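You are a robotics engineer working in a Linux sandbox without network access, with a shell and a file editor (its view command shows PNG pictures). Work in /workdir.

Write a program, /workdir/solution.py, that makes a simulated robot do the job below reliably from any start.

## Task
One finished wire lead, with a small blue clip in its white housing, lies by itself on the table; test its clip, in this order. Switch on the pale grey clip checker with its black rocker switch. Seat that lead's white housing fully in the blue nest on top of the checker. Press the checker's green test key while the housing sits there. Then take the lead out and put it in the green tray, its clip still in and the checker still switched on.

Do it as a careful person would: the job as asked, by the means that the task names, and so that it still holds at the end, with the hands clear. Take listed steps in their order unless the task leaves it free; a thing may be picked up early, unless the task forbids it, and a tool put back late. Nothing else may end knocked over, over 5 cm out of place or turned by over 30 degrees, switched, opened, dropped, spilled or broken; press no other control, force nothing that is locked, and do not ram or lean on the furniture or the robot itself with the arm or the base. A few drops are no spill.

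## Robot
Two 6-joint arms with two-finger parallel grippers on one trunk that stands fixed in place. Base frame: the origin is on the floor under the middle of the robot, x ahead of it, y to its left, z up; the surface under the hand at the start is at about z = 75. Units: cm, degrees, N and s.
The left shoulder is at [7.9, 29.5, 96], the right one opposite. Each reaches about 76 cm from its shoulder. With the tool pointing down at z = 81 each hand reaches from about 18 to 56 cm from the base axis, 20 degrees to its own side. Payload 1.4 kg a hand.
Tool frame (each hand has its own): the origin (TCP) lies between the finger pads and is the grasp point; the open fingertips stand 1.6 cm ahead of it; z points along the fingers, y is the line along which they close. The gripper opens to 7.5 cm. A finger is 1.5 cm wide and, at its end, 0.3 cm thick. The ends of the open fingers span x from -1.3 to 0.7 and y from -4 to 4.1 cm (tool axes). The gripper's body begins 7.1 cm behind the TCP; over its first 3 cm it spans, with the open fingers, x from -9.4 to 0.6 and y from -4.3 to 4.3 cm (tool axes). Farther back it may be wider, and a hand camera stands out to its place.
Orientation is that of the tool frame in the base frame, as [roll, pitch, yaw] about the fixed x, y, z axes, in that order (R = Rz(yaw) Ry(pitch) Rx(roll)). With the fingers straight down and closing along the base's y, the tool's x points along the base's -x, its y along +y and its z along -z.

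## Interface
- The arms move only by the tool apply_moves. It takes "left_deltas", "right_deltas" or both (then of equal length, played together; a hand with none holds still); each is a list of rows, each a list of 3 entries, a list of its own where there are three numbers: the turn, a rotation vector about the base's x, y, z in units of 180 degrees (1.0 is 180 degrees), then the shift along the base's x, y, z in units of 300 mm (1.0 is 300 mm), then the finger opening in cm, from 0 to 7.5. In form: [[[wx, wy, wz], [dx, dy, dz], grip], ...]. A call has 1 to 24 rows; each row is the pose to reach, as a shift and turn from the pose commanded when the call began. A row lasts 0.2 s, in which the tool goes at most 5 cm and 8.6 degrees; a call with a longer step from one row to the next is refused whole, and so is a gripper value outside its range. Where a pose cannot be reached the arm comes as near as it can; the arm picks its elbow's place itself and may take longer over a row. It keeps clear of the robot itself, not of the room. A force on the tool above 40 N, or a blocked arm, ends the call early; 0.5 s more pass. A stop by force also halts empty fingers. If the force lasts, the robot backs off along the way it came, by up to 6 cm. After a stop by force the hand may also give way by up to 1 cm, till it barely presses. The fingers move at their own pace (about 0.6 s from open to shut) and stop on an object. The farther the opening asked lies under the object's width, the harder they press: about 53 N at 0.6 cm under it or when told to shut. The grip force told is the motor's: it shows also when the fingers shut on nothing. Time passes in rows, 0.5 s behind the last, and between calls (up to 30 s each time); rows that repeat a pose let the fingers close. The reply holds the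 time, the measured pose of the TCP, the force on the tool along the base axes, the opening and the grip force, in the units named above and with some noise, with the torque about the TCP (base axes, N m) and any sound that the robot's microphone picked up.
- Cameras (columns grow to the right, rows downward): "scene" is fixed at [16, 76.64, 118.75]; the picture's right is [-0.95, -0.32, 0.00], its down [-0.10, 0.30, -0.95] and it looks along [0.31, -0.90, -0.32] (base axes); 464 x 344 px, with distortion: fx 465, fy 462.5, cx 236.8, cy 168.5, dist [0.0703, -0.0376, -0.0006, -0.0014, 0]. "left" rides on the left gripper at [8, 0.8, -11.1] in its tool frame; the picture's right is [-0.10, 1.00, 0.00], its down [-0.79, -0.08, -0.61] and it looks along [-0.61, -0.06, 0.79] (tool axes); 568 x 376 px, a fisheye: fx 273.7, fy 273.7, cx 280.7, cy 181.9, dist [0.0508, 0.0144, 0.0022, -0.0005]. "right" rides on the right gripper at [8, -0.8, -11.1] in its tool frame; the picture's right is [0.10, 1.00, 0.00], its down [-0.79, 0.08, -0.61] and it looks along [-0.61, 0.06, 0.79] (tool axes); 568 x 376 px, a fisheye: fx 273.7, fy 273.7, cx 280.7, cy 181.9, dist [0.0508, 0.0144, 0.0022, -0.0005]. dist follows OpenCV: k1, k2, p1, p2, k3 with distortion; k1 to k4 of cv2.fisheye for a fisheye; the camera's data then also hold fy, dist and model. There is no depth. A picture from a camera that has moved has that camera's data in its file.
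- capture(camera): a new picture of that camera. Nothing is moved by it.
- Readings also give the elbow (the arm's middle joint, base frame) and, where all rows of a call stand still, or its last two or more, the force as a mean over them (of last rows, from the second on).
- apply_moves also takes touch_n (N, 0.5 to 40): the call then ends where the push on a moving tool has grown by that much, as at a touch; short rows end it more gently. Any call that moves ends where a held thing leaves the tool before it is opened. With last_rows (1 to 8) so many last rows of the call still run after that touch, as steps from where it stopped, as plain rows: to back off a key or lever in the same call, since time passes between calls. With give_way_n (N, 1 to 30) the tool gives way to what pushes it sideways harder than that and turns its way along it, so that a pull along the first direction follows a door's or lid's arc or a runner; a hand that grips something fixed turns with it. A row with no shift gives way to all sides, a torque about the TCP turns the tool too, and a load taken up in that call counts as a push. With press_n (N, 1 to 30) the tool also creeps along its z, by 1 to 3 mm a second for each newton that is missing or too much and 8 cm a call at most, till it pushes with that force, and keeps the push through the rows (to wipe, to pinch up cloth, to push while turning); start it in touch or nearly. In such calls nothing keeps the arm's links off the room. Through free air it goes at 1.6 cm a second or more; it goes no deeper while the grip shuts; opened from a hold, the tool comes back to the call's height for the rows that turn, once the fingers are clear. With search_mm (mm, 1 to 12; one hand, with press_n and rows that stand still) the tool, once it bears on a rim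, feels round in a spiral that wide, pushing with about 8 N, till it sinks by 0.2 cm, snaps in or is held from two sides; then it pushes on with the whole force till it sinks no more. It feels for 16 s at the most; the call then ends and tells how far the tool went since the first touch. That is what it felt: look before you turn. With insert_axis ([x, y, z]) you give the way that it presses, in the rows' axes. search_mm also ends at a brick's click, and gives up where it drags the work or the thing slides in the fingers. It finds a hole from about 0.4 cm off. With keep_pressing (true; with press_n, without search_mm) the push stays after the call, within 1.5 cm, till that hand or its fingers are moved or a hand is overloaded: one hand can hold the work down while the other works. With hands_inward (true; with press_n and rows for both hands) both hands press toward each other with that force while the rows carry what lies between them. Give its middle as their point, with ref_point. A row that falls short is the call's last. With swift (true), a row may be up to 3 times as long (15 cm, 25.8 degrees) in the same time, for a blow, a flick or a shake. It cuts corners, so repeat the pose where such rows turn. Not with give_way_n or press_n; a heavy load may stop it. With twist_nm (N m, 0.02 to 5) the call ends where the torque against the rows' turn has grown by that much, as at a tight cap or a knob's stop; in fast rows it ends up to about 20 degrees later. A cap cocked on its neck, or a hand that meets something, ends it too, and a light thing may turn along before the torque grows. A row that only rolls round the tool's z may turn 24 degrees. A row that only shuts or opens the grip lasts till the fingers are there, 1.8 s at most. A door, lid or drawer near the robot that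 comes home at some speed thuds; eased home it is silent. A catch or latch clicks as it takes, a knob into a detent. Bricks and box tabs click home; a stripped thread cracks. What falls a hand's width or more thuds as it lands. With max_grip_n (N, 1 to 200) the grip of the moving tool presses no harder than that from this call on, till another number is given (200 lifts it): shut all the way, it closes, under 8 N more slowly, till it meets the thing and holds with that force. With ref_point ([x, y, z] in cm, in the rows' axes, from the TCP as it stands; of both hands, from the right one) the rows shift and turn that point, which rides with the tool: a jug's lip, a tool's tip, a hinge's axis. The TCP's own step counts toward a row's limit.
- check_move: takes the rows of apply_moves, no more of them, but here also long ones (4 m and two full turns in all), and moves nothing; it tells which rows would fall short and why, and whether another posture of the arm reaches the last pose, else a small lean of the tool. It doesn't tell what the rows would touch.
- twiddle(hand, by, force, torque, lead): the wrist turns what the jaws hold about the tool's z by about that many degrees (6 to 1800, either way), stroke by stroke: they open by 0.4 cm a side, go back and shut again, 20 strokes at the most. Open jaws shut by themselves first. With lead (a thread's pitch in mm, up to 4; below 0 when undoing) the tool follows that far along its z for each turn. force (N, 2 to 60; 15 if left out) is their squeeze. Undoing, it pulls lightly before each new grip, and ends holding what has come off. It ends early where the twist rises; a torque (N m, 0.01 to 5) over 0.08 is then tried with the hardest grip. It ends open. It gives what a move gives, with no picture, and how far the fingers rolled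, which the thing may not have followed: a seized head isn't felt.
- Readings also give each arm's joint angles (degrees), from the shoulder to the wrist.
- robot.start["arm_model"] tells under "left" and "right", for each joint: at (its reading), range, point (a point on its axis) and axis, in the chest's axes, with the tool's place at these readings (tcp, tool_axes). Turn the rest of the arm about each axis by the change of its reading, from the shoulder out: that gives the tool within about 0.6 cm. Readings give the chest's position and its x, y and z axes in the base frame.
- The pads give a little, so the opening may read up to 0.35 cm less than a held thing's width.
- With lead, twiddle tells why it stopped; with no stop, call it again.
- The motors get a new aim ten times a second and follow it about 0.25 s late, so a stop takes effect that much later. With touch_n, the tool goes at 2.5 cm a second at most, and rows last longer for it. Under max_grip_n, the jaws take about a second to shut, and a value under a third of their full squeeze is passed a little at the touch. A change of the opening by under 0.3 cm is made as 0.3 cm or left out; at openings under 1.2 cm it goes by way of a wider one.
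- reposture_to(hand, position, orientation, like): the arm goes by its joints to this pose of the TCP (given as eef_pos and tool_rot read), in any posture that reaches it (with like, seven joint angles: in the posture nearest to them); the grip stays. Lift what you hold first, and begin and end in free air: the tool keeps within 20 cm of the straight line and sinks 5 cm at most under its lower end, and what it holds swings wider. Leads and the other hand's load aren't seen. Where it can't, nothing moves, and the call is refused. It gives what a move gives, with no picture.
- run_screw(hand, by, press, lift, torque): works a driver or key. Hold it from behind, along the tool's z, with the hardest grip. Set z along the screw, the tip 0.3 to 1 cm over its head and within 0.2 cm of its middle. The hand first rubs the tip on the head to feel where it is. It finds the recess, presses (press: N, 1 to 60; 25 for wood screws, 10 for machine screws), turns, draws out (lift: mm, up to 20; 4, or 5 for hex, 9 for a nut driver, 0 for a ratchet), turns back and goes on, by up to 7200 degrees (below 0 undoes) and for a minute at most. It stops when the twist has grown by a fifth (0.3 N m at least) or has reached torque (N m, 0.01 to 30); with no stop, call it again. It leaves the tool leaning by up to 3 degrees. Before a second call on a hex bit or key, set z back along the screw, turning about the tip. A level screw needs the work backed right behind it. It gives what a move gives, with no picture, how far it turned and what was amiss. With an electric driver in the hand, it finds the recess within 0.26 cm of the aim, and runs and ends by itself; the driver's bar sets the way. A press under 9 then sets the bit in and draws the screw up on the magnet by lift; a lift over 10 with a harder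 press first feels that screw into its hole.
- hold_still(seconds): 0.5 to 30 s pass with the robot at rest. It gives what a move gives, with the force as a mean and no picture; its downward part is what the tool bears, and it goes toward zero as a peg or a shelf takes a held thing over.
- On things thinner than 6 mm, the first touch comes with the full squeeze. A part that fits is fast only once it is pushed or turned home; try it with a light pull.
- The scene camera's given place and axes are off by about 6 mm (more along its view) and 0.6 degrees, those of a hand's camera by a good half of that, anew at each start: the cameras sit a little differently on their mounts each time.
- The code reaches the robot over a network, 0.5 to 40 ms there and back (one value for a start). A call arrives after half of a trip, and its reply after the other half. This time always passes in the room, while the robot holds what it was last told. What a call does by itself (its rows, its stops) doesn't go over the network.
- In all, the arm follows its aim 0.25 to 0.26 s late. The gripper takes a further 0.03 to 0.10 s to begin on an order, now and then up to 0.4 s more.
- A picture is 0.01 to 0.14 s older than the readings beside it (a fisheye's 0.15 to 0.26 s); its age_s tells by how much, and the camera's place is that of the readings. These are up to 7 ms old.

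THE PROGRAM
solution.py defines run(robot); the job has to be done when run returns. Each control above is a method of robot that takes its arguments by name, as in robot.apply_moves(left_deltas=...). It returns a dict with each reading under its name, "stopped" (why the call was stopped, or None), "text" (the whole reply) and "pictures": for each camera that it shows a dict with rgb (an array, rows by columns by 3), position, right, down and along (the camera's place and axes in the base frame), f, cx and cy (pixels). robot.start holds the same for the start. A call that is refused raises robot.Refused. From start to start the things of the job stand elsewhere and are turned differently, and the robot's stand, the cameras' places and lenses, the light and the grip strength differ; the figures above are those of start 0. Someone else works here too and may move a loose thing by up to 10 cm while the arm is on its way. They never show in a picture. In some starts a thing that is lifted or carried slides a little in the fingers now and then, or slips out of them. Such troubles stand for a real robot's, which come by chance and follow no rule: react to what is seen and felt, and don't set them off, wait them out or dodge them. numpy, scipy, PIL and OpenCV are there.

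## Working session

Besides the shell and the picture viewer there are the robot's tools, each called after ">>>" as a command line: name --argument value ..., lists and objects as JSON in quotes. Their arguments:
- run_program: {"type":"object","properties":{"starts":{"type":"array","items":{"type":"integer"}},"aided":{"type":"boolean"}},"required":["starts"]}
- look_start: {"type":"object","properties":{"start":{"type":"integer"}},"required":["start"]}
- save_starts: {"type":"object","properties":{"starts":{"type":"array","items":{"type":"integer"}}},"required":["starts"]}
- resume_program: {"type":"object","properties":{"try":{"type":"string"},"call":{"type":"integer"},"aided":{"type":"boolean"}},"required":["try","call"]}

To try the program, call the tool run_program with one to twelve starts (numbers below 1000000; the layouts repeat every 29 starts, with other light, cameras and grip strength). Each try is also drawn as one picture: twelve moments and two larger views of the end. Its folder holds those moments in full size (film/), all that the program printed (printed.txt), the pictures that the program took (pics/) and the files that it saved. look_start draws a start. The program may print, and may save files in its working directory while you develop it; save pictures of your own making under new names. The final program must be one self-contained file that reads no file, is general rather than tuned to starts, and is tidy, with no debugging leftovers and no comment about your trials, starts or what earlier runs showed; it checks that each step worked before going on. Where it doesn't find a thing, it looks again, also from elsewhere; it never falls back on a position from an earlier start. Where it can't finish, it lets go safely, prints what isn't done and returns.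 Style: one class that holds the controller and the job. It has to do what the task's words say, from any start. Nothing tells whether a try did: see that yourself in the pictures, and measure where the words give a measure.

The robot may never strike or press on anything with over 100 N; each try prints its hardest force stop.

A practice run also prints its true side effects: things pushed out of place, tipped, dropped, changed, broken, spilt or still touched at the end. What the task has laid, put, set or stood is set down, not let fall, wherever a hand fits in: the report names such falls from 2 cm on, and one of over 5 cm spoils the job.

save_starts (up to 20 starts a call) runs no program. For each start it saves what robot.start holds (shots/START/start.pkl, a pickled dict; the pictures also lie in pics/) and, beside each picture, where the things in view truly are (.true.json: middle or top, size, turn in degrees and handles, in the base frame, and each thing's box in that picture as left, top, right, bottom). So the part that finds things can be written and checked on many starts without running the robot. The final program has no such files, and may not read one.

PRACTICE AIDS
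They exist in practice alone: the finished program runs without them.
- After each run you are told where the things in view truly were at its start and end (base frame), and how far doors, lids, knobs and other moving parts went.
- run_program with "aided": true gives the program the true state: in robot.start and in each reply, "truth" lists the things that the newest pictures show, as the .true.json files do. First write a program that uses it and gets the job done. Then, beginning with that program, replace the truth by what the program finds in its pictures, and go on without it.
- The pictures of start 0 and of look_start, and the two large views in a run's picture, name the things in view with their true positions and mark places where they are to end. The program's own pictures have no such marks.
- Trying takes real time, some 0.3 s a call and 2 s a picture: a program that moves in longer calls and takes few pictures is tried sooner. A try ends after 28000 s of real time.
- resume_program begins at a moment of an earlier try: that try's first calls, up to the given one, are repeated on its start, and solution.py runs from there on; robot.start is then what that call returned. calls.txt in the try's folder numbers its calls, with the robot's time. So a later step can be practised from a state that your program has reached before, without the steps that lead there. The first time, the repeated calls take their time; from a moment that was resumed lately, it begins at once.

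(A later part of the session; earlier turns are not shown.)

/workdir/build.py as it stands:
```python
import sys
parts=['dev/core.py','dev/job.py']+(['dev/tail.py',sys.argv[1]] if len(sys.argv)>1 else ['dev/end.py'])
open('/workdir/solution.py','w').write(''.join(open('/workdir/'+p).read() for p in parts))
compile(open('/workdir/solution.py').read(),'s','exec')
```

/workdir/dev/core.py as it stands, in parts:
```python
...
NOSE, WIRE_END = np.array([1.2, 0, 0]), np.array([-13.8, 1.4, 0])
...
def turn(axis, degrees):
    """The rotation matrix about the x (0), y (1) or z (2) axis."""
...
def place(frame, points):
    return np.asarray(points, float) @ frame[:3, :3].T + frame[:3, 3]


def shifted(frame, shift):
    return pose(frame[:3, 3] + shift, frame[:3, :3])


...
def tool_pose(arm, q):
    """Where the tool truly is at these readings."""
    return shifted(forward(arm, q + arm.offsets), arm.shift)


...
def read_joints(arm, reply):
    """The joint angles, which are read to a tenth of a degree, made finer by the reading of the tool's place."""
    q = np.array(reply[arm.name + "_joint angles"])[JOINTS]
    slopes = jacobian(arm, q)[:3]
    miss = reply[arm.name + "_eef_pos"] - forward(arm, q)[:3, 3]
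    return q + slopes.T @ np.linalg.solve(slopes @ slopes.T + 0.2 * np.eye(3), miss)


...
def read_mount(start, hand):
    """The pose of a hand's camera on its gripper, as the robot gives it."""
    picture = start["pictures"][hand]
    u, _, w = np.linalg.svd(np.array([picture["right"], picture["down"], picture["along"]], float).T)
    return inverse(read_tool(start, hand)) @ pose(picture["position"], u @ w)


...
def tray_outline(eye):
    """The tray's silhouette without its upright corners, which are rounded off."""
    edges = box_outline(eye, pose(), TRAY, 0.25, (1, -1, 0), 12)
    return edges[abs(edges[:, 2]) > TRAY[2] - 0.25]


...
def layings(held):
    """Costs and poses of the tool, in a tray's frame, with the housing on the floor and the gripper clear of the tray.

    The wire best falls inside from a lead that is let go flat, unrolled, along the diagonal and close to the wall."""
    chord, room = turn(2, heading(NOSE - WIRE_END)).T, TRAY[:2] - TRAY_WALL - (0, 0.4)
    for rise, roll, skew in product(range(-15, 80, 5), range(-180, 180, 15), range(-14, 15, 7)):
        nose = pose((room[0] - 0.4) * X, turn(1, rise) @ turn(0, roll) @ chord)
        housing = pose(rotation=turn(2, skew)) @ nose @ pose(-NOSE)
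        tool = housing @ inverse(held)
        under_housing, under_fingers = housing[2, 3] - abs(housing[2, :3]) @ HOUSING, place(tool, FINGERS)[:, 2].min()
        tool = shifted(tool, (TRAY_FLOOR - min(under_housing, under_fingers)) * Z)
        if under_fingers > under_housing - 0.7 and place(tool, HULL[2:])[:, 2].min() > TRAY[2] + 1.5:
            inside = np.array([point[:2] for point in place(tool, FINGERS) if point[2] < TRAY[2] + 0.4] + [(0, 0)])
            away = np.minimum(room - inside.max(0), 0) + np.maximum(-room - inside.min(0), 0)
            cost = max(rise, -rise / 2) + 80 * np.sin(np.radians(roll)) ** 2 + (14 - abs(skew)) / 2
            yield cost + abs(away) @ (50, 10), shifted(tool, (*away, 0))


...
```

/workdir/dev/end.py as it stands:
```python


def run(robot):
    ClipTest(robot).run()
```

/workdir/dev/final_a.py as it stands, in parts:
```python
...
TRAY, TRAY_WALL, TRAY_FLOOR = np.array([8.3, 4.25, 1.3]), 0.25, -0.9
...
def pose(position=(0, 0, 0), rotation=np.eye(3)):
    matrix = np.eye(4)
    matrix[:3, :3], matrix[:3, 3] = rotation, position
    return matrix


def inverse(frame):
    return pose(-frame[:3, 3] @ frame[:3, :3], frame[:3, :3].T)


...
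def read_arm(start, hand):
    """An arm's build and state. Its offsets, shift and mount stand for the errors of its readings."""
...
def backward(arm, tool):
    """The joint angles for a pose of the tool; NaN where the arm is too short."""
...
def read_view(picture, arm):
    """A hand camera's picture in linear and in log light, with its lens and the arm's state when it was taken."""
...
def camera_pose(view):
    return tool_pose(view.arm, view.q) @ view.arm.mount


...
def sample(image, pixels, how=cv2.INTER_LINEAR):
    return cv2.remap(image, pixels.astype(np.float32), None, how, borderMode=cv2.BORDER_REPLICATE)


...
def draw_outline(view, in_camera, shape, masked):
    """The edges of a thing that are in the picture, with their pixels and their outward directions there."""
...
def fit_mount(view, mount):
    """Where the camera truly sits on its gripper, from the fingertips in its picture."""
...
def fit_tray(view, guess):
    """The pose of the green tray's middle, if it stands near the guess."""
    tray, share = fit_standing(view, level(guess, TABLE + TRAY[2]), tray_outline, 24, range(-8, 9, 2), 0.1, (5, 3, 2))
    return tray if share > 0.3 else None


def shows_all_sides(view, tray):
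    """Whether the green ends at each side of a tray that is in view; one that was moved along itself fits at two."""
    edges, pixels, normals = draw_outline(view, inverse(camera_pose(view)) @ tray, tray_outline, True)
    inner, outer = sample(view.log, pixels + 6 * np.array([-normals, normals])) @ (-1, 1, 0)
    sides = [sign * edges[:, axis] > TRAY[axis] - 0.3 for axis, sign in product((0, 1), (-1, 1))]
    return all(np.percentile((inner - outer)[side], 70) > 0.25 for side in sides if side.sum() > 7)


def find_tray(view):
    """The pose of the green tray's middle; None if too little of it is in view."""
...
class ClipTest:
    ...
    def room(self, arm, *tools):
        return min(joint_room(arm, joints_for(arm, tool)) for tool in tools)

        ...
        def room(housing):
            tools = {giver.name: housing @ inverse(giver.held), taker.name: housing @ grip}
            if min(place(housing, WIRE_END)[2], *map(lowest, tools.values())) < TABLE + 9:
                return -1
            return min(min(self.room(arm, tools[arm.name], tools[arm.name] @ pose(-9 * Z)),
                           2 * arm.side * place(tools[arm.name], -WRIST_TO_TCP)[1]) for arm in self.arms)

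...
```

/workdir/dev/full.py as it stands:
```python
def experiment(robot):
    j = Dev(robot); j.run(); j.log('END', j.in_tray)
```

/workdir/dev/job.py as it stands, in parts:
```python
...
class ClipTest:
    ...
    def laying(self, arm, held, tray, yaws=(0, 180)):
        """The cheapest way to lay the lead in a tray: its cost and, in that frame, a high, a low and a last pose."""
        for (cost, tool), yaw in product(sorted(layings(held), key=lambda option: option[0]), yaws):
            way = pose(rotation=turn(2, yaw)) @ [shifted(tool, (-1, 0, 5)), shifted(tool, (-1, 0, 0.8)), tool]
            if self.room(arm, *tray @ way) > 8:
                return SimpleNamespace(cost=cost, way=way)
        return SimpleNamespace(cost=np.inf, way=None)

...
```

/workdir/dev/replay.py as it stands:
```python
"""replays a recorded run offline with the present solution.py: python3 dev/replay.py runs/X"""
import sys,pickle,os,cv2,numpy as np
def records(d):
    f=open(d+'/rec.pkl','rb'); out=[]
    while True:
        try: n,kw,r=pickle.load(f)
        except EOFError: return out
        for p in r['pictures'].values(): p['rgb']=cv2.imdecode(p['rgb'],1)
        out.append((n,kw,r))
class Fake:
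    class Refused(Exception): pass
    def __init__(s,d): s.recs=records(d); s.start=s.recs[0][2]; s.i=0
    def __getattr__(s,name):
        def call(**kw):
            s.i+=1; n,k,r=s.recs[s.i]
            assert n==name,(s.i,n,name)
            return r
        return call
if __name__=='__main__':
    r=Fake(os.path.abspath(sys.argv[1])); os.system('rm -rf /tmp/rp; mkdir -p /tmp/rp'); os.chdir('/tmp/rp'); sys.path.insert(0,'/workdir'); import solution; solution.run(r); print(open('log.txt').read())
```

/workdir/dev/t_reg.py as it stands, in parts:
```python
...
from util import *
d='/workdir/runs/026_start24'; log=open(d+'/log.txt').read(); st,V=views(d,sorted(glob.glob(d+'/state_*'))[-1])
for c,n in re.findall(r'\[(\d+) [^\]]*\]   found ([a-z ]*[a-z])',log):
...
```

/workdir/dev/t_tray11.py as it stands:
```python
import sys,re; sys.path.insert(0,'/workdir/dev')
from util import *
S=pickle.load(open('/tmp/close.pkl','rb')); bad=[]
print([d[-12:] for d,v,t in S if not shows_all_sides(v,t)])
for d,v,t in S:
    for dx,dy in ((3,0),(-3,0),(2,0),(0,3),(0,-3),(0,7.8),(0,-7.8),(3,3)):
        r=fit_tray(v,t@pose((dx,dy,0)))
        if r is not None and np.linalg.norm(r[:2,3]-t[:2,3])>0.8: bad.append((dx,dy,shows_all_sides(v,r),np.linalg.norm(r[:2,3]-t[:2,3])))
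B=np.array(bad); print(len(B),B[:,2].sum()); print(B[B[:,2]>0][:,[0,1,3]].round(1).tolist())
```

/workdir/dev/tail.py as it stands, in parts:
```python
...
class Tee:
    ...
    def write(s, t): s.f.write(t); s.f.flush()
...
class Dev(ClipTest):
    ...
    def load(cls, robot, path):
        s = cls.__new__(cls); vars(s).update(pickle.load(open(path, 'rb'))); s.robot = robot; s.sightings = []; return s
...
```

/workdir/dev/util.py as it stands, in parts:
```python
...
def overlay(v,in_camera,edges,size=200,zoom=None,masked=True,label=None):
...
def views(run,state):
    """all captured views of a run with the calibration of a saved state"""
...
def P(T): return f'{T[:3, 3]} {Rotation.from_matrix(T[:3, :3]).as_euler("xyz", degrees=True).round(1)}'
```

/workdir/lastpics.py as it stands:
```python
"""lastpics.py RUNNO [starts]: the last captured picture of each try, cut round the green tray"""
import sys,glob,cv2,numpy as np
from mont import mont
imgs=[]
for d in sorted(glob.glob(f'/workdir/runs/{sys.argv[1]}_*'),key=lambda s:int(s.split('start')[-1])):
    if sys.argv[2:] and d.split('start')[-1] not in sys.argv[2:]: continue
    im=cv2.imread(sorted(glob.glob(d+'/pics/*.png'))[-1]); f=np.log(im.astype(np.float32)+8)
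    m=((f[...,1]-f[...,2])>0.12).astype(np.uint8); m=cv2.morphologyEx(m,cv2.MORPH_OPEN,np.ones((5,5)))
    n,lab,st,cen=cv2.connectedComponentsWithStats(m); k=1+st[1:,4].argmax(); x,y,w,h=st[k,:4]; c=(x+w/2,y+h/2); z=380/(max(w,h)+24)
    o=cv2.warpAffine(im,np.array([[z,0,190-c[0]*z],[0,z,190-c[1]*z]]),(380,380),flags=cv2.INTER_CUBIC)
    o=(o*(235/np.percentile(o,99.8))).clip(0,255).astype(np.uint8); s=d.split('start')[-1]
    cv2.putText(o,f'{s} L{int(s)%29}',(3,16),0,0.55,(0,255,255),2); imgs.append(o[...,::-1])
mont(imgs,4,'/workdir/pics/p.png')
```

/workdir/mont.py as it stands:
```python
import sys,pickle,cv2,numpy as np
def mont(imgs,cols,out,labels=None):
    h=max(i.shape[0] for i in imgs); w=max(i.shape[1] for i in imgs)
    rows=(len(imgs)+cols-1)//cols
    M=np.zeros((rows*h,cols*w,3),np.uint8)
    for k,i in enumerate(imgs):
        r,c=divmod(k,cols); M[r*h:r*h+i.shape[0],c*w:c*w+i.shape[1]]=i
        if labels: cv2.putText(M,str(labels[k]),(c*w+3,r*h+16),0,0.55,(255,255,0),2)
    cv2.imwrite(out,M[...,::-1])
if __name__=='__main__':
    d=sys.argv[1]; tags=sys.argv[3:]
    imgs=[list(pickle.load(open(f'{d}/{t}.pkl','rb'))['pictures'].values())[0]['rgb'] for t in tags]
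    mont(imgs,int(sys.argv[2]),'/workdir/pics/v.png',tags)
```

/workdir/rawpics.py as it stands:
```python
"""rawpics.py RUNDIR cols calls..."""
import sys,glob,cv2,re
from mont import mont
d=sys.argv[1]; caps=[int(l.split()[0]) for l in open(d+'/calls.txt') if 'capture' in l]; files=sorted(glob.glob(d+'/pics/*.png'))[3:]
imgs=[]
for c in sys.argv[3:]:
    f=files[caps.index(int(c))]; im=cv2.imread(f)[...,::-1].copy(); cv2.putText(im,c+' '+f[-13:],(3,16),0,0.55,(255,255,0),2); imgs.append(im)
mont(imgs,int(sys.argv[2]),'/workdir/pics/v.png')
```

View /workdir/pics/v.png

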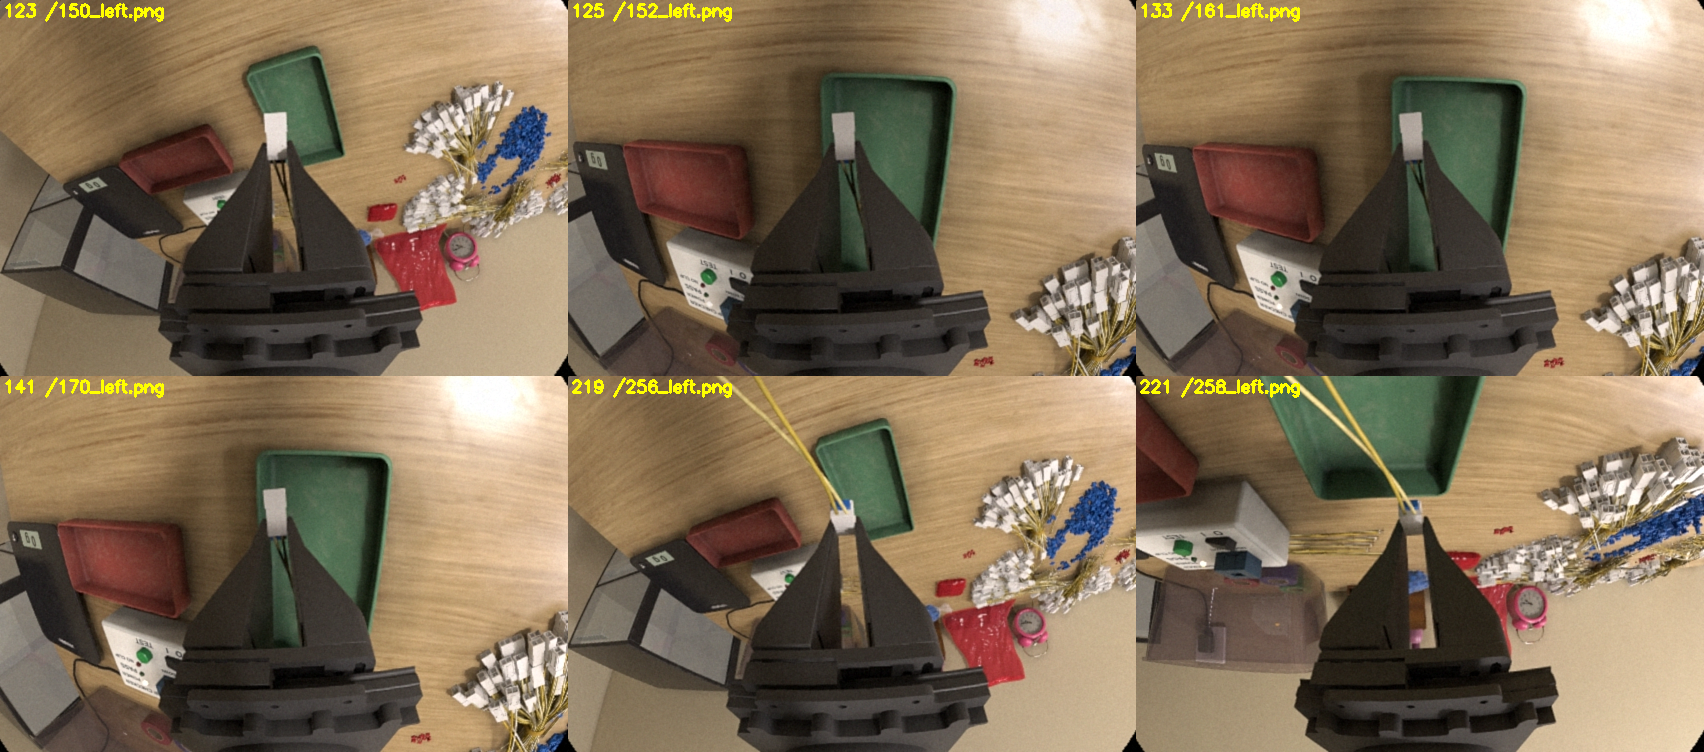

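```bash
cd /workdir && cat >> dev/util.py <<'E'
def raw_view(run,call,opening=1.0):
    """a view of a final (unrecorded) run, with the camera's place as read"""
    caps=[int(l.split()[0]) for l in open(run+'/calls.txt') if 'capture' in l]; f=sorted(glob.glob(run+'/pics/*.png'))[3:][caps.index(call)]
    h=f.split('_')[-1][:-4]; start=pickle.load(open('/workdir/shots/0/start.pkl','rb')); arm=read_arm(start,h)
    def pic(f): p=json.load(open(f[:-3]+'json')); p['rgb']=cv2.imread(f)[...,::-1]; return p
    p=pic(f); u,_,w=np.linalg.svd(np.array([p['right'],p['down'],p['along']]).T)
    arm.q=backward(arm,pose(p['position'],u@w)@inverse(arm.mount)); p0=pic(run+f'/pics/000_{h}.png')
    arm.mount=fit_mount(read_view(p0,arm),arm.mount)[0]; arm.opening=opening
    return read_view(p,arm)
E
cat > dev/t_tray12.py <<'E'
import sys,re; sys.path.insert(0,'/workdir/dev')
from util import *
R='/workdir/runs/027_start399226'; t0=find_tray(raw_view(R,123)); print(P(t0)); ims=[]
for c in (125,133,141):
    v=raw_view(R,c); t=fit_tray(v,t0); print(t is not None and (P(t),shows_all_sides(v,t)))
    edges, pixels, normals = draw_outline(v, inverse(camera_pose(v)) @ t, tray_outline, True)
    inner, outer = sample(v.log, pixels + 6 * np.array([-normals, normals])) @ (-1, 1, 0)
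    for axis, sign in product((0, 1), (-1, 1)): s=sign * edges[:, axis] > TRAY[axis] - 0.3; print(axis,sign,(inner-outer)[s])
    ims.append(overlay(v,inverse(camera_pose(v))@t,tray_outline))
cv2.imwrite('/workdir/pics/p.png',np.hstack(ims)[...,::-1])
E
python3 dev/t_tray12.py
```

```text
[50.05 13.72 76.37] [   0.    0. -180.]
('[48.26 12.81 76.13] [  0.    0.  178.1]', True)
0 -1 []
0 1 [0.86 0.92 0.98 0.9  1.13 1.06 1.04 1.06 1.02 1.01 0.93 1.04]
1 -1 [0.76 0.88 0.9  0.85 0.93 0.93 1.01 0.85]
1 1 [1.1  1.14 1.15]
('[48.28 12.82 76.16] [  0.   0. 178.]', True)
0 -1 []
0 1 [0.82 0.84 0.9  0.88 1.11 1.11 1.12 1.03 1.08 0.98 0.96 1.13]
1 -1 [0.85 0.91 0.97 0.94 0.87 0.92 0.98 0.98]
1 1 [1.08 1.09 1.11]
('[48.27 12.83 76.18] [  0.    0.  178.2]', True)
0 -1 []
0 1 [0.99 0.96 0.95 0.82 0.96 1.05 1.06 1.12 1.01 0.95 0.97 1.05]
1 -1 [0.89 0.87 0.86 0.92 1.05 0.88 0.91 0.89]
1 1 [1.17 0.91 1.12]
```

View /workdir/pics/p.png

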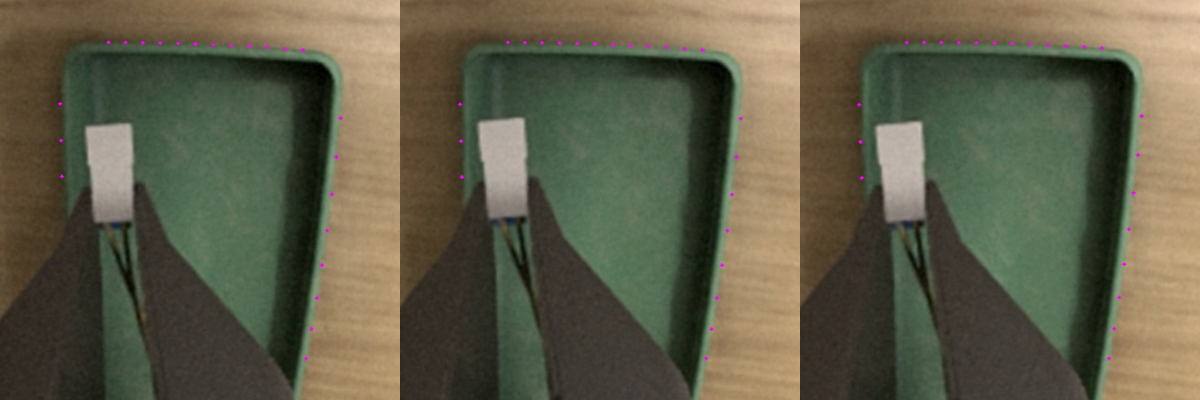

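```bash
cd /workdir && python3 build.py dev/full.py
```

```text
(no output)
```

>>> run_program --starts '[399226,137891,11276]' --aided true

```text
start 399226: the program ran to its end; ended at 263 s after 131 calls; force stops 0; side effects: none; picture: runs/028_start399226/film.png
truly, at the start (base frame, cm): checker power switch middle [58.8, 0.3, 79.1], turned to -12.0 degrees (shut -12.0, open 12.0); finished wire lead middle [39.2, -8.0, 75.4], turned -90.0 degrees; checker nest top [62.7, -0.3, 79.4], turned -90.0 degrees; checker test key middle [58.8, -3.5, 79.4], slid to -0.0 (shut 0.0, open 0.3); pass tray middle [48.4, 12.8, 76.3], turned 1.0 degrees; rework tray middle [50.3, -7.7, 76.3], turned -90.0 degrees; parts scale tare button middle [48.9, -31.4, 76.9], slid to -0.0 (shut 0.0, open 0.2); parts scale middle [57.5, -25.9, 75.9], turned -90.0 degrees; flexible wire lead middle [57.5, 31.0, 78.3], turned 122.0 degrees; clip checker middle [61.5, -3.5, 77.8], turned -90.0 degrees; flexible wire lead middle [60.1, 31.0, 77.5], turned 135.0 degrees; banded lead hank middle [61.1, 34.2, 76.9], turned -90.0 degrees; flexible wire lead middle [54.1, 43.6, 75.4], turned 80.0 degrees
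truly, at the end (base frame, cm): checker power switch middle [58.8, 0.3, 79.1], turned to 12.0 degrees (shut -12.0, open 12.0); finished wire lead middle [42.3, 14.5, 75.8], turned -111.0 degrees; checker nest top [62.7, -0.3, 79.4], turned -90.0 degrees; checker test key middle [58.8, -3.5, 79.4], slid to -0.0 (shut 0.0, open 0.3); pass tray middle [48.4, 12.8, 76.3], turned 1.0 degrees; parts scale tare button middle [48.9, -31.4, 76.9], slid to -0.0 (shut 0.0, open 0.2); flexible wire lead middle [57.5, 31.0, 78.3], turned 122.0 degrees; banded lead hank middle [61.1, 34.2, 76.9], turned -90.0 degrees; flexible wire lead middle [54.1, 43.6, 75.4], turned 80.0 degrees; parts scale middle [57.5, -25.9, 75.9], turned -90.0 degrees; flexible wire lead middle [60.1, 31.0, 77.5], turned 135.0 degrees; rework tray middle [50.3, -7.7, 76.3], turned -90.0 degrees; retainer clip middle [57.4, 48.2, 75.2], turned 170.0 degrees; retainer clip middle [58.8, 47.4, 76.0], turned 62.0 degrees; retainer clip middle [58.3, 48.7, 76.2], turned -78.0 degrees; retainer clip middle [57.5, 50.4, 76.2], turned 101.0 degrees
truly, parts that move: checker power switch turns from -12 (shut) to 12 (open) degrees: -12 at the start, -12 to 12 on the way, 12 at the end; checker test key slides from 0 (shut) to 3 (open) mm: -0 at the start, -0 to 3 on the way, -0 at the end; parts scale tare button slides from 0 (shut) to 2 (open) mm: -0 at the start, -0 to -0 on the way, -0 at the end

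start 137891: the program ran to its end; ended at 253 s after 127 calls; force stops 0; side effects: none; picture: runs/028_start137891/film.png
truly, at the start (base frame, cm): checker power switch middle [53.8, 5.3, 79.1], turned to -12.0 degrees (shut -12.0, open 12.0); finished wire lead middle [34.2, -3.0, 75.4], turned -90.0 degrees; checker nest top [57.7, 4.7, 79.4], turned -90.0 degrees; checker test key middle [53.8, 1.5, 79.4], slid to -0.0 (shut 0.0, open 0.3); pass tray middle [48.1, 19.9, 76.3], turned 40.0 degrees; rework tray middle [45.3, -2.7, 76.3], turned -90.0 degrees; parts scale tare button middle [43.9, -26.4, 76.9], slid to -0.0 (shut 0.0, open 0.2); flexible wire lead middle [52.5, 36.0, 78.3], turned 122.0 degrees; clip checker middle [56.5, 1.5, 77.8], turned -90.0 degrees; flexible wire lead middle [55.1, 36.0, 77.5], turned 135.0 degrees; parts scale middle [52.5, -20.9, 75.9], turned -90.0 degrees; banded lead hank middle [56.1, 39.2, 76.9], turned -90.0 degrees; flexible wire lead middle [62.8, 3.8, 75.4], turned -178.0 degrees; flexible wire lead middle [64.1, 3.2, 75.4], turned 179.0 degrees; flexible wire lead middle [49.1, 48.7, 75.4], turned 80.0 degrees; flexible wire lead middle [65.4, 2.6, 75.4], turned 177.0 degrees
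truly, at the end (base frame, cm): checker power switch middle [53.8, 5.3, 79.1], turned to 12.0 degrees (shut -12.0, open 12.0); finished wire lead middle [44.2, 14.8, 75.9], turned -41.0 degrees; checker nest top [57.7, 4.7, 79.4], turned -90.0 degrees; checker test key middle [53.8, 1.5, 79.4], slid to -0.0 (shut 0.0, open 0.3); pass tray middle [47.9, 19.7, 76.3], turned 40.0 degrees; parts scale tare button middle [43.9, -26.4, 76.9], slid to -0.0 (shut 0.0, open 0.2); flexible wire lead middle [52.5, 36.0, 78.3], turned 122.0 degrees; banded lead hank middle [56.1, 39.2, 76.9], turned -90.0 degrees; flexible wire lead middle [55.1, 36.0, 77.5], turned 135.0 degrees; parts scale middle [52.5, -20.9, 75.9], turned -90.0 degrees; flexible wire lead middle [49.1, 48.7, 75.4], turned 80.0 degrees; retainer clip middle [53.8, 52.4, 76.0], turned 62.0 degrees; retainer clip middle [52.4, 53.2, 75.2], turned 170.0 degrees; retainer clip middle [53.3, 53.7, 76.2], turned -78.0 degrees; retainer clip middle [54.3, 52.8, 76.4], turned -26.0 degrees; retainer clip middle [53.3, 53.7, 75.4], turned -18.0 degrees
truly, parts that move: checker power switch turns from -12 (shut) to 12 (open) degrees: -12 at the start, -12 to 12 on the way, 12 at the end; checker test key slides from 0 (shut) to 3 (open) mm: -0 at the start, -0 to 3 on the way, -0 at the end; parts scale tare button slides from 0 (shut) to 2 (open) mm: -0 at the start, -0 to -0 on the way, -0 at the end

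start 11276: the program ran to its end; ended at 309 s after 164 calls; force stops 0; side effects: none; picture: runs/028_start11276/film.png
truly, at the start (base frame, cm): checker power switch middle [63.8, 0.3, 79.1], turned to -12.0 degrees (shut -12.0, open 12.0); finished wire lead middle [44.2, -8.0, 75.4], turned -90.0 degrees; checker nest top [67.7, -0.3, 79.4], turned -90.0 degrees; checker test key middle [63.8, -3.5, 79.4], slid to -0.0 (shut 0.0, open 0.3); pass tray middle [59.3, 13.6, 76.3], turned -155.0 degrees; rework tray middle [55.3, -7.7, 76.3], turned -90.0 degrees; parts scale tare button middle [53.9, -31.4, 76.9], slid to -0.0 (shut 0.0, open 0.2); parts scale middle [62.5, -25.9, 75.9], turned -90.0 degrees; flexible wire lead middle [62.5, 30.9, 78.3], turned 122.0 degrees; clip checker middle [66.5, -3.5, 77.8], turned -90.0 degrees
truly, at the end (base frame, cm): checker power switch middle [63.8, 0.2, 79.1], turned to 12.0 degrees (shut -12.0, open 12.0); finished wire lead middle [53.7, 12.2, 75.9], turned 110.0 degrees; checker nest top [67.7, -0.3, 79.4], turned -90.0 degrees; checker test key middle [63.8, -3.5, 79.4], slid to -0.0 (shut 0.0, open 0.3); pass tray middle [59.2, 13.5, 76.3], turned -154.0 degrees; parts scale tare button middle [53.9, -31.4, 76.9], slid to -0.0 (shut 0.0, open 0.2); flexible wire lead middle [62.5, 30.9, 78.3], turned 122.0 degrees; flexible wire lead middle [59.1, 43.6, 75.4], turned 80.0 degrees; banded lead hank middle [66.1, 34.2, 76.9], turned -90.0 degrees; parts scale middle [62.5, -25.9, 75.9], turned -90.0 degrees; rework tray middle [55.3, -7.7, 76.3], turned -90.0 degrees; flexible wire lead middle [65.1, 31.0, 77.5], turned 135.0 degrees
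truly, parts that move: checker power switch turns from -12 (shut) to 12 (open) degrees: -12 at the start, -12 to 12 on the way, 12 at the end; checker test key slides from 0 (shut) to 3 (open) mm: -0 at the start, -0 to 3 on the way, -0 at the end; parts scale tare button slides from 0 (shut) to 2 (open) mm: -0 at the start, -0 to -0 on the way, -0 at the end
```

```bash
cd /workdir && grep -E "calibrated|found|laying" runs/028_start399226/log.txt | cut -c1-150; cat > dev/t_tray13.py <<'E'
import sys,re; sys.path.insert(0,'/workdir/dev')
from util import *
import core
R='/workdir/runs/027_start399226'; D='/workdir/runs/028_start399226'
start=next(iter(records(D)))[2]; st=pickle.load(open(sorted(glob.glob(D+'/state_*'))[-1],'rb'))
def view(call,opening=0.97):
    caps=[int(l.split()[0]) for l in open(R+'/calls.txt') if 'capture' in l]; f=sorted(glob.glob(R+'/pics/*.png'))[3:][caps.index(call)]
    p=json.load(open(f[:-3]+'json')); p['rgb']=cv2.imread(f)[...,::-1]; u,_,w=np.linalg.svd(np.array([p['right'],p['down'],p['along']]).T)
    arm=st['arms'][0]; arm.q=backward(arm,pose(p['position'],u@w)@inverse(read_mount(start,'left'))); arm.opening=opening
    return read_view(p,arm)
sh=[]; f0=core.fit_standing
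def f1(*a):
    r=f0(*a); sh.append(r); return r
core.fit_standing=f1; ims=[]
for a,c in ((123,125),(131,133),(139,141)):
    v=view(a); t0=find_tray(v); print(P(t0),sh[-1][1]); ims.append(overlay(v,inverse(camera_pose(v))@t0,tray_outline,140))
    v=view(c); t=fit_tray(v,t0); print('  ',P(sh[-1][0]),sh[-1][1],shows_all_sides(v,sh[-1][0])); ims.append(overlay(v,inverse(camera_pose(v))@sh[-1][0],tray_outline,140))
cv2.imwrite('/workdir/pics/p.png',np.hstack(ims)[...,::-1])
E
python3 dev/t_tray13.py
```

```text
[11 29s f15]   found checker 
[24 65s f20]   calibrated left [-0.    0.16  0.52  0.53 -4.58  0.21] [-0.   -0.    0.37] [  7.55   0.91 -10.95] 0.98 1.5
[26 70s f21]   found green tray [47.42 11.17 76.04] [  0.    0.  178.9]
[42 116s f27]   calibrated right [-0.54 -0.37  0.44  0.38 -0.45 -1.65] [-0.05 -0.09 -0.09] [  8.31  -0.93 -11.36] 0.93 2.8
[55 138s f31]   found lead [38.65 -8.27 75.39] [0.  0.  9.2]
[101 218s f43]   laying left 15.0 [ 6.26  1.67 -0.08] [-166.    11.3    8.7]
[121 242s f48]   found green tray [48.24 12.57 76.12] [   0.     0.  -179.5]
[121 242s f48]   laying left 20.0 [ 6.36 -1.47 -0.1 ] [178.1  19.9 -19.7]
[130 259s f50]   found lead in the green tray [48.09 12.37 76.43] [   0.     0.  -179.4]
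[48.21 12.52 76.2 ] [   0.     0.  -178.9] 0.6511627906976745
   [49.42 12.56 76.31] [   0.     0.  -179.3] 0.6190476190476191 False
[48.1  12.4  76.43] [0.  0.  0.7] 0.7948717948717948
   [49.38 12.58 76.3 ] [0.  0.  0.6] 0.65 False
[48.18 12.27 76.27] [   0.     0.  -179.7] 0.7857142857142857
   [49.37 12.58 76.3 ] [   0.     0.  -179.4] 0.5 False
```

View /workdir/pics/p.png

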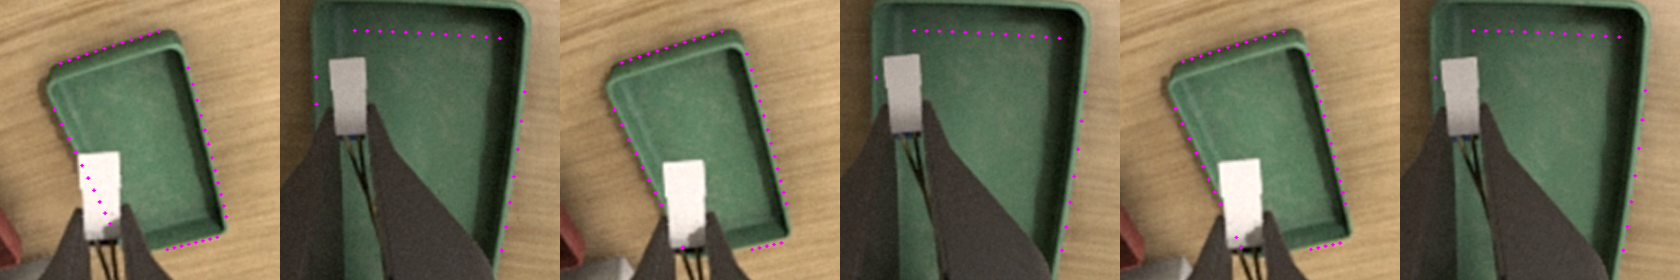

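```bash
cd /workdir && sed -i 's/    return edges\[abs(edges\[:, 2\]) > TRAY\[2\] - 0.25\]/    return edges[abs(edges[:, 2]) > TRAY[2] - 0.4]/' dev/core.py && python3 dev/t_tray13.py && python3 dev/t_tray11.py && cat > dev/t_lay2.py <<'E'
import sys,re; sys.path.insert(0,'/workdir/dev')
from util import *
for D in sys.argv[1:]:
    log=open(D+'/log.txt').read(); print(D,[l[-60:] for l in log.splitlines() if 'laying' in l][-1])
    st=pickle.load(open(sorted(glob.glob(D+'/state_*'))[-1],'rb')); arm=[a for a in st['arms'] if a.held is not None][0]
    c0=max(int(x) for x in re.findall(r'\[(\d+) [^\]]*\]   found green tray',log)); _,V=views(D,sorted(glob.glob(D+'/state_*'))[-1])
    t=fit_tray(V[min(k for k in V if k>c0)],find_tray(V[c0])); T={}
    for i,(n,kw,r) in enumerate(records(D)):
        T.update({x['name']:x for x in r.get('truth') or []})
        if i>c0 and n=='apply_moves' and i<c0+11:
            tool=tool_pose(arm,read_joints(arm,r)); h=inverse(t)@tool@arm.held
            tt=pose(T['pass tray']['centre'],turn(2,T['pass tray']['yaw'])); 
            if tt[:3,0]@t[:3,0]<0: tt=tt@pose(rotation=turn(2,180))
            print(i,h[:3,3],'true',place(inverse(tt),T['finished wire lead']['centre']),T['finished wire lead']['yaw'],T['finished wire lead']['tilt'],T['pass tray']['centre'],r[arm.name+'_gripper_width'],r[arm.name+'_ft_force'])
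E
python3 dev/t_lay2.py runs/028_start11276 runs/026_start21 runs/028_start137891
```

```text
[48.25 12.57 76.11] [   0.     0.  -179.3] 0.7142857142857143
   [47.83 12.53 76.3 ] [   0.     0.  -179.5] 0.8695652173913043 True
[48.09 12.4  76.43] [0.  0.  0.7] 0.8157894736842105
   [47.83 12.54 76.3 ] [0.  0.  0.4] 0.8695652173913043 True
[48.12 12.38 76.43] [   0.     0.  -179.4] 0.775
   [47.83 12.54 76.3 ] [   0.     0.  -179.6] 0.9130434782608695 True
[]
162 11.0
[[0.0, -3.0, 1.4], [-3.0, 0.0, 2.9], [0.0, 3.0, 1.2], [0.0, -3.0, 2.0], [0.0, -3.0, 1.0], [0.0, -7.8, 6.4], [0.0, 3.0, 1.2], [0.0, 3.0, 2.6], [0.0, 7.8, 6.8], [-3.0, 0.0, 1.1], [0.0, -3.0, 1.3]]
runs/028_start11276 ]   laying left 14.0 [-6.24  1.09 -0.25] [ 14.5  -6.4 171.2]
155 [-5.04  1.13  4.47] true [-4.54  0.9   4.1 ] 108.0 97 [59.3, 13.6, 76.3] 0.96 [-0.5, 0.8, 1.2]
157 [-5.22  1.05  0.66] true [-4.63  0.95  0.4 ] 108.0 96 [59.3, 13.6, 76.3] 0.96 [-0.4, 1.5, 2.1]
158 [-6.12  1.15 -0.04] true [-5.38  1.29 -0.3 ] 108.0 96 [59.2, 13.5, 76.3] 0.96 [-5.6, 2.0, 3.2]
159 [-6.04  1.27  0.1 ] true [-5.47  1.33 -0.2 ] 108.0 96 [59.2, 13.5, 76.3] 0.96 [6.2, -2.0, -0.2]
160 [-6.08  1.26  0.07] true [-5.51  1.24 -0.4 ] 110.0 96 [59.2, 13.5, 76.3] 1.95 [-1.0, 0.4, -0.7]
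161 [-5.38  1.26  4.06] true [-5.51  1.24 -0.4 ] 110.0 96 [59.2, 13.5, 76.3] 1.95 [-0.4, -0.4, -1.9]
162 [-11.84   6.98  15.17] true [-5.51  1.24 -0.4 ] 110.0 96 [59.2, 13.5, 76.3] 1.95 [2.7, -1.5, -0.4]
164 [-20.74  30.65  20.05] true [-5.51  1.24 -0.4 ] 110.0 96 [59.2, 13.5, 76.3] 1.95 [2.1, -1.0, 0.6]
runs/026_start21 ]   laying left 15.0 [-6.19  0.95 -0.24] [ 14.9  -1.4 171.2]
129 [-5.51  0.83  4.78] true [-5.28  0.71  4.6 ] 94.0 92 [63.5, 7.2, 76.4] 0.95 [-8.4, 2.4, -0.6]
131 [-5.25  0.9   0.65] true [-4.96  0.74  0.5 ] 94.0 92 [63.5, 7.2, 76.4] 0.95 [-3.3, 0.9, 0.8]
132 [-6.14  1.06 -0.37] true [-5.6   1.09 -0.4 ] 95.0 92 [63.5, 7.2, 76.3] 0.95 [-5.8, 3.0, 3.7]
133 [-6.24  1.18 -0.14] true [-5.67  1.21 -0.4 ] 95.0 92 [63.5, 7.2, 76.4] 0.95 [-3.7, 1.2, -0.3]
134 [-6.11  1.17  0.03] true [-5.82  1.03 -0.4 ] 96.0 97 [63.5, 7.2, 76.4] 1.95 [6.0, -2.4, -1.1]
135 [-5.25  0.88  4.56] true [-5.82  1.03 -0.4 ] 96.0 97 [63.5, 7.2, 76.4] 1.95 [-4.1, 1.2, 0.2]
136 [-13.05   4.92  14.97] true [-5.82  1.03 -0.4 ] 96.0 97 [63.5, 7.2, 76.4] 1.95 [4.9, -2.0, 0.4]
138 [-27.38  31.67  20.33] true [-5.82  1.03 -0.4 ] 96.0 97 [63.5, 7.2, 76.4] 1.95 [3.4, -1.3, 1.3]
runs/028_start137891   laying left 5.0 [-6.24 -1.67 -0.39] [ 179.5    5.  -171.4]
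118 [-4.96 -2.12  4.22] true [-5.08 -2.01  4.4 ] -42.0 84 [48.1, 19.9, 76.3] 0.96 [-5.7, 1.0, 2.0]
120 [-5.34 -1.72  0.31] true [-5.4  -1.61  0.5 ] -42.0 84 [48.1, 19.9, 76.3] 0.96 [-2.1, -0.1, 1.4]
121 [-6.31 -1.64 -0.35] true [-5.97 -1.52 -0.1 ] -41.0 85 [47.9, 19.8, 76.3] 0.96 [0.8, 0.3, 4.1]
122 [-6.38 -1.55 -0.1 ] true [-6.06 -1.31 -0.1 ] -41.0 85 [47.9, 19.7, 76.3] 0.96 [2.2, -0.1, -2.9]
123 [-6.37 -1.57  0.02] true [-5.98 -1.38 -0.4 ] -41.0 90 [47.9, 19.7, 76.3] 1.96 [6.0, 0.5, -2.7]
124 [-5.29 -1.69  4.31] true [-5.98 -1.38 -0.4 ] -41.0 90 [47.9, 19.7, 76.3] 1.96 [-0.7, -1.1, -1.8]
125 [-8.39  7.28 17.03] true [-5.98 -1.38 -0.4 ] -41.0 90 [47.9, 19.7, 76.3] 1.96 [3.6, 0.1, 0.8]
127 [-8.   22.4  19.66] true [-5.98 -1.38 -0.4 ] -41.0 90 [47.9, 19.7, 76.3] 1.96 [2.3, -0.2, 0.7]
```

```bash
cd /workdir && cat dev/t_plan2.py; python3 dev/t_plan2.py 2>&1 | cut -c1-170
```

```text
import sys,pickle,time; sys.path.insert(0,'/workdir'); import os; os.chdir('/tmp')
from solution import *
from multiprocessing import Pool
lay=pickle.load(open('/workdir/dev/layouts.pkl','rb'))
def desc(l,held):
    if l.way is None: return '-'
    h=l.way[-1]@held; n=place(h,NOSE)
    return f'{l.cost:.0f}: {np.degrees(np.arcsin(-h[2,0])):.0f}/{np.degrees(np.arctan2(h[2,1],h[2,2])):.0f} {n[0]:.1f},{n[1]:.1f}'
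def one(s):
    c,t,yaw=lay[s]
    st=pickle.load(open(f'/workdir/shots/{s}/start.pkl','rb'))
    j=ClipTest.__new__(ClipTest); j.arms=[read_arm(st,h) for h in HANDS]; j.tested=False
    j.checker=pose(c+(23.5,7.7,5.3)); j.tray=pose(t,turn(2,yaw)); j.lead=pose(c); a=j.nest_arms()
    r=j.laying(a[0],inverse(rear_grip()),j.tray); g=inverse(reversed_nose_grip(NOSE_TILT))
    return f'{s}{a[0].name[0]} '+desc(r,inverse(rear_grip()))+(' N '+desc(j.laying(j.arms[0],g,j.tray),g) if r.cost>28 else '')
print(' | '.join(Pool(2).map(one,range(29))))
0l 50: 50/174 -7.4,1.9 N 13: -6/14 -7.6,0.9 | 1l 35: 35/176 7.4,-1.9 N 5: -10/-1 7.4,-1.9 | 2l 10: 10/179 -7.4,-1.9 | 3r - N 33: -2/-30 -7.6,-0.4 | 4l 5: 5/180 -7.4,1.9 |
```

```bash
cd /workdir && python3 dev/t_plan2.py; python3 - <<'E'
c=open('/workdir/dev/core.py').read()
old='''        nose = pose((room[0] - 0.4) * X, turn(1, rise) @ turn(0, roll) @ chord)
        housing = pose(rotation=turn(2, skew)) @ nose @ pose(-NOSE)
'''
new='''        nose = (room[0] - 0.4) * np.array([1, np.tan(np.radians(skew)), 0])
        housing = pose(nose, turn(2, skew) @ turn(1, rise) @ turn(0, roll) @ chord) @ pose(-NOSE)
'''
assert old in c; open('/workdir/dev/core.py','w').write(c.replace(old,new))
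E
python3 build.py; python3 dev/t_plan2.py
```

```text
0l 50: 50/174 -7.4,1.9 N 13: -6/14 -7.6,0.9 | 1l 35: 35/176 7.4,-1.9 N 5: -10/-1 7.4,-1.9 | 2l 10: 10/179 -7.4,-1.9 | 3r - N 33: -2/-30 -7.6,-0.4 | 4l 5: 5/180 -7.4,1.9 | 5l 25: 19/163 7.4,-1.9 | 6l 5: 5/180 7.4,-1.9 | 7l 5: 5/180 7.4,-1.9 | 8l 15: 11/-166 7.4,1.9 | 9l 30: 30/177 7.4,-1.9 N 5: -10/-1 7.4,-1.9 | 10l 10: 10/179 -7.4,-1.9 | 11l 5: 5/180 7.4,-1.9 | 12l 20: 20/178 -7.4,1.9 | 13l 20: 16/-166 7.4,1.9 | 14l 5: 5/180 -7.4,1.9 | 15l 35: 35/176 -7.4,1.9 N 5: -10/-1 -7.4,1.9 | 16l 5: 5/180 7.4,-1.9 | 17l 5: 5/180 7.4,1.9 | 18l 30: 30/177 7.4,-1.9 N 5: -10/-1 7.4,-1.9 | 19l 5: 5/180 -7.4,1.9 | 20l 5: 5/180 7.4,-1.9 | 21l 60: 60/171 7.4,-1.9 N 18: -1/15 7.4,-0.9 | 22l 40: 40/176 -7.4,1.9 N 5: -10/-1 -7.4,1.9 | 23l 10: 10/179 7.4,-1.9 | 24l 45: 28/-152 7.4,1.9 N 8: -5/-0 7.3,-1.8 | 25l 5: 5/180 -7.4,-1.9 | 26l 20: 14/164 7.4,-1.9 | 27l 15: 11/-166 -7.4,-1.9 | 28l 35: 35/176 -7.4,1.9 N 5: -10/-1 -7.4,1.9
0l 50: 50/174 -7.7,1.9 N 16: -6/14 -7.6,0.9 | 1l 35: 35/176 7.7,-1.9 N 8: -10/-1 7.7,-0.9 | 2l 10: 10/179 -7.7,-1.9 | 3r - N 36: -2/-30 -7.6,-0.4 | 4l 5: 5/180 -7.7,1.9 | 5l 25: 19/163 7.7,-1.9 | 6l 5: 5/180 7.7,-1.9 | 7l 5: 5/180 7.7,-1.9 | 8l 15: 11/-166 7.7,1.9 | 9l 30: 30/177 7.7,-1.9 N 8: -15/-1 7.6,-1.9 | 10l 10: 10/179 -7.7,-1.9 | 11l 5: 5/180 7.7,-1.9 | 12l 20: 20/178 -7.7,1.9 | 13l 20: 20/178 7.7,-1.9 | 14l 5: 5/180 -7.7,1.9 | 15l 35: 35/176 -7.7,1.9 N 8: -15/-1 -7.6,1.9 | 16l 5: 5/180 7.7,-1.9 | 17l 5: 5/180 7.7,1.9 | 18l 30: 30/177 7.7,-1.9 N 8: -15/-1 7.6,-1.9 | 19l 5: 5/180 -7.7,1.9 | 20l 5: 5/180 7.7,-1.9 | 21l 60: 60/171 7.7,-1.9 N 21: -1/15 7.4,-0.9 | 22l 35: 35/176 -7.7,1.9 N 8: -10/-1 -7.7,0.9 | 23l 10: 10/179 7.7,-1.9 | 24l 45: 28/-152 7.7,1.9 N 12: -5/-0 7.5,-0.9 | 25l 5: 5/180 -7.7,-1.9 | 26l 20: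 14/164 7.7,-1.9 | 27l 15: 11/-166 -7.7,-1.9 | 28l 35: 35/176 -7.7,1.9 N 8: -15/-1 -7.6,1.9
```

```bash
cd /workdir && python3 - <<'E'
j=open('/workdir/dev/job.py').read()
old='''            way = pose(rotation=turn(2, yaw)) @ [shifted(tool, (-1, 0, 5)), shifted(tool, (-1, 0, 0.8)), tool]
'''
new='''            way = pose(rotation=turn(2, yaw)) @ [shifted(tool, step) for step in ((-1, 0, 5), (-1, 0, 0.8), 0.15 * X)]
'''
assert old in j; open('/workdir/dev/job.py','w').write(j.replace(old,new))
E
python3 build.py dev/full.py; awk 'length>120' dev/job.py dev/core.py; python3 -c "print([29*k+l for k,l in ((301,21),(402,21),(503,24),(604,24),(705,3),(806,0),(907,22),(1008,12))])"
```

```text
[8750, 11679, 14611, 17540, 20448, 23374, 26325, 29244]
```

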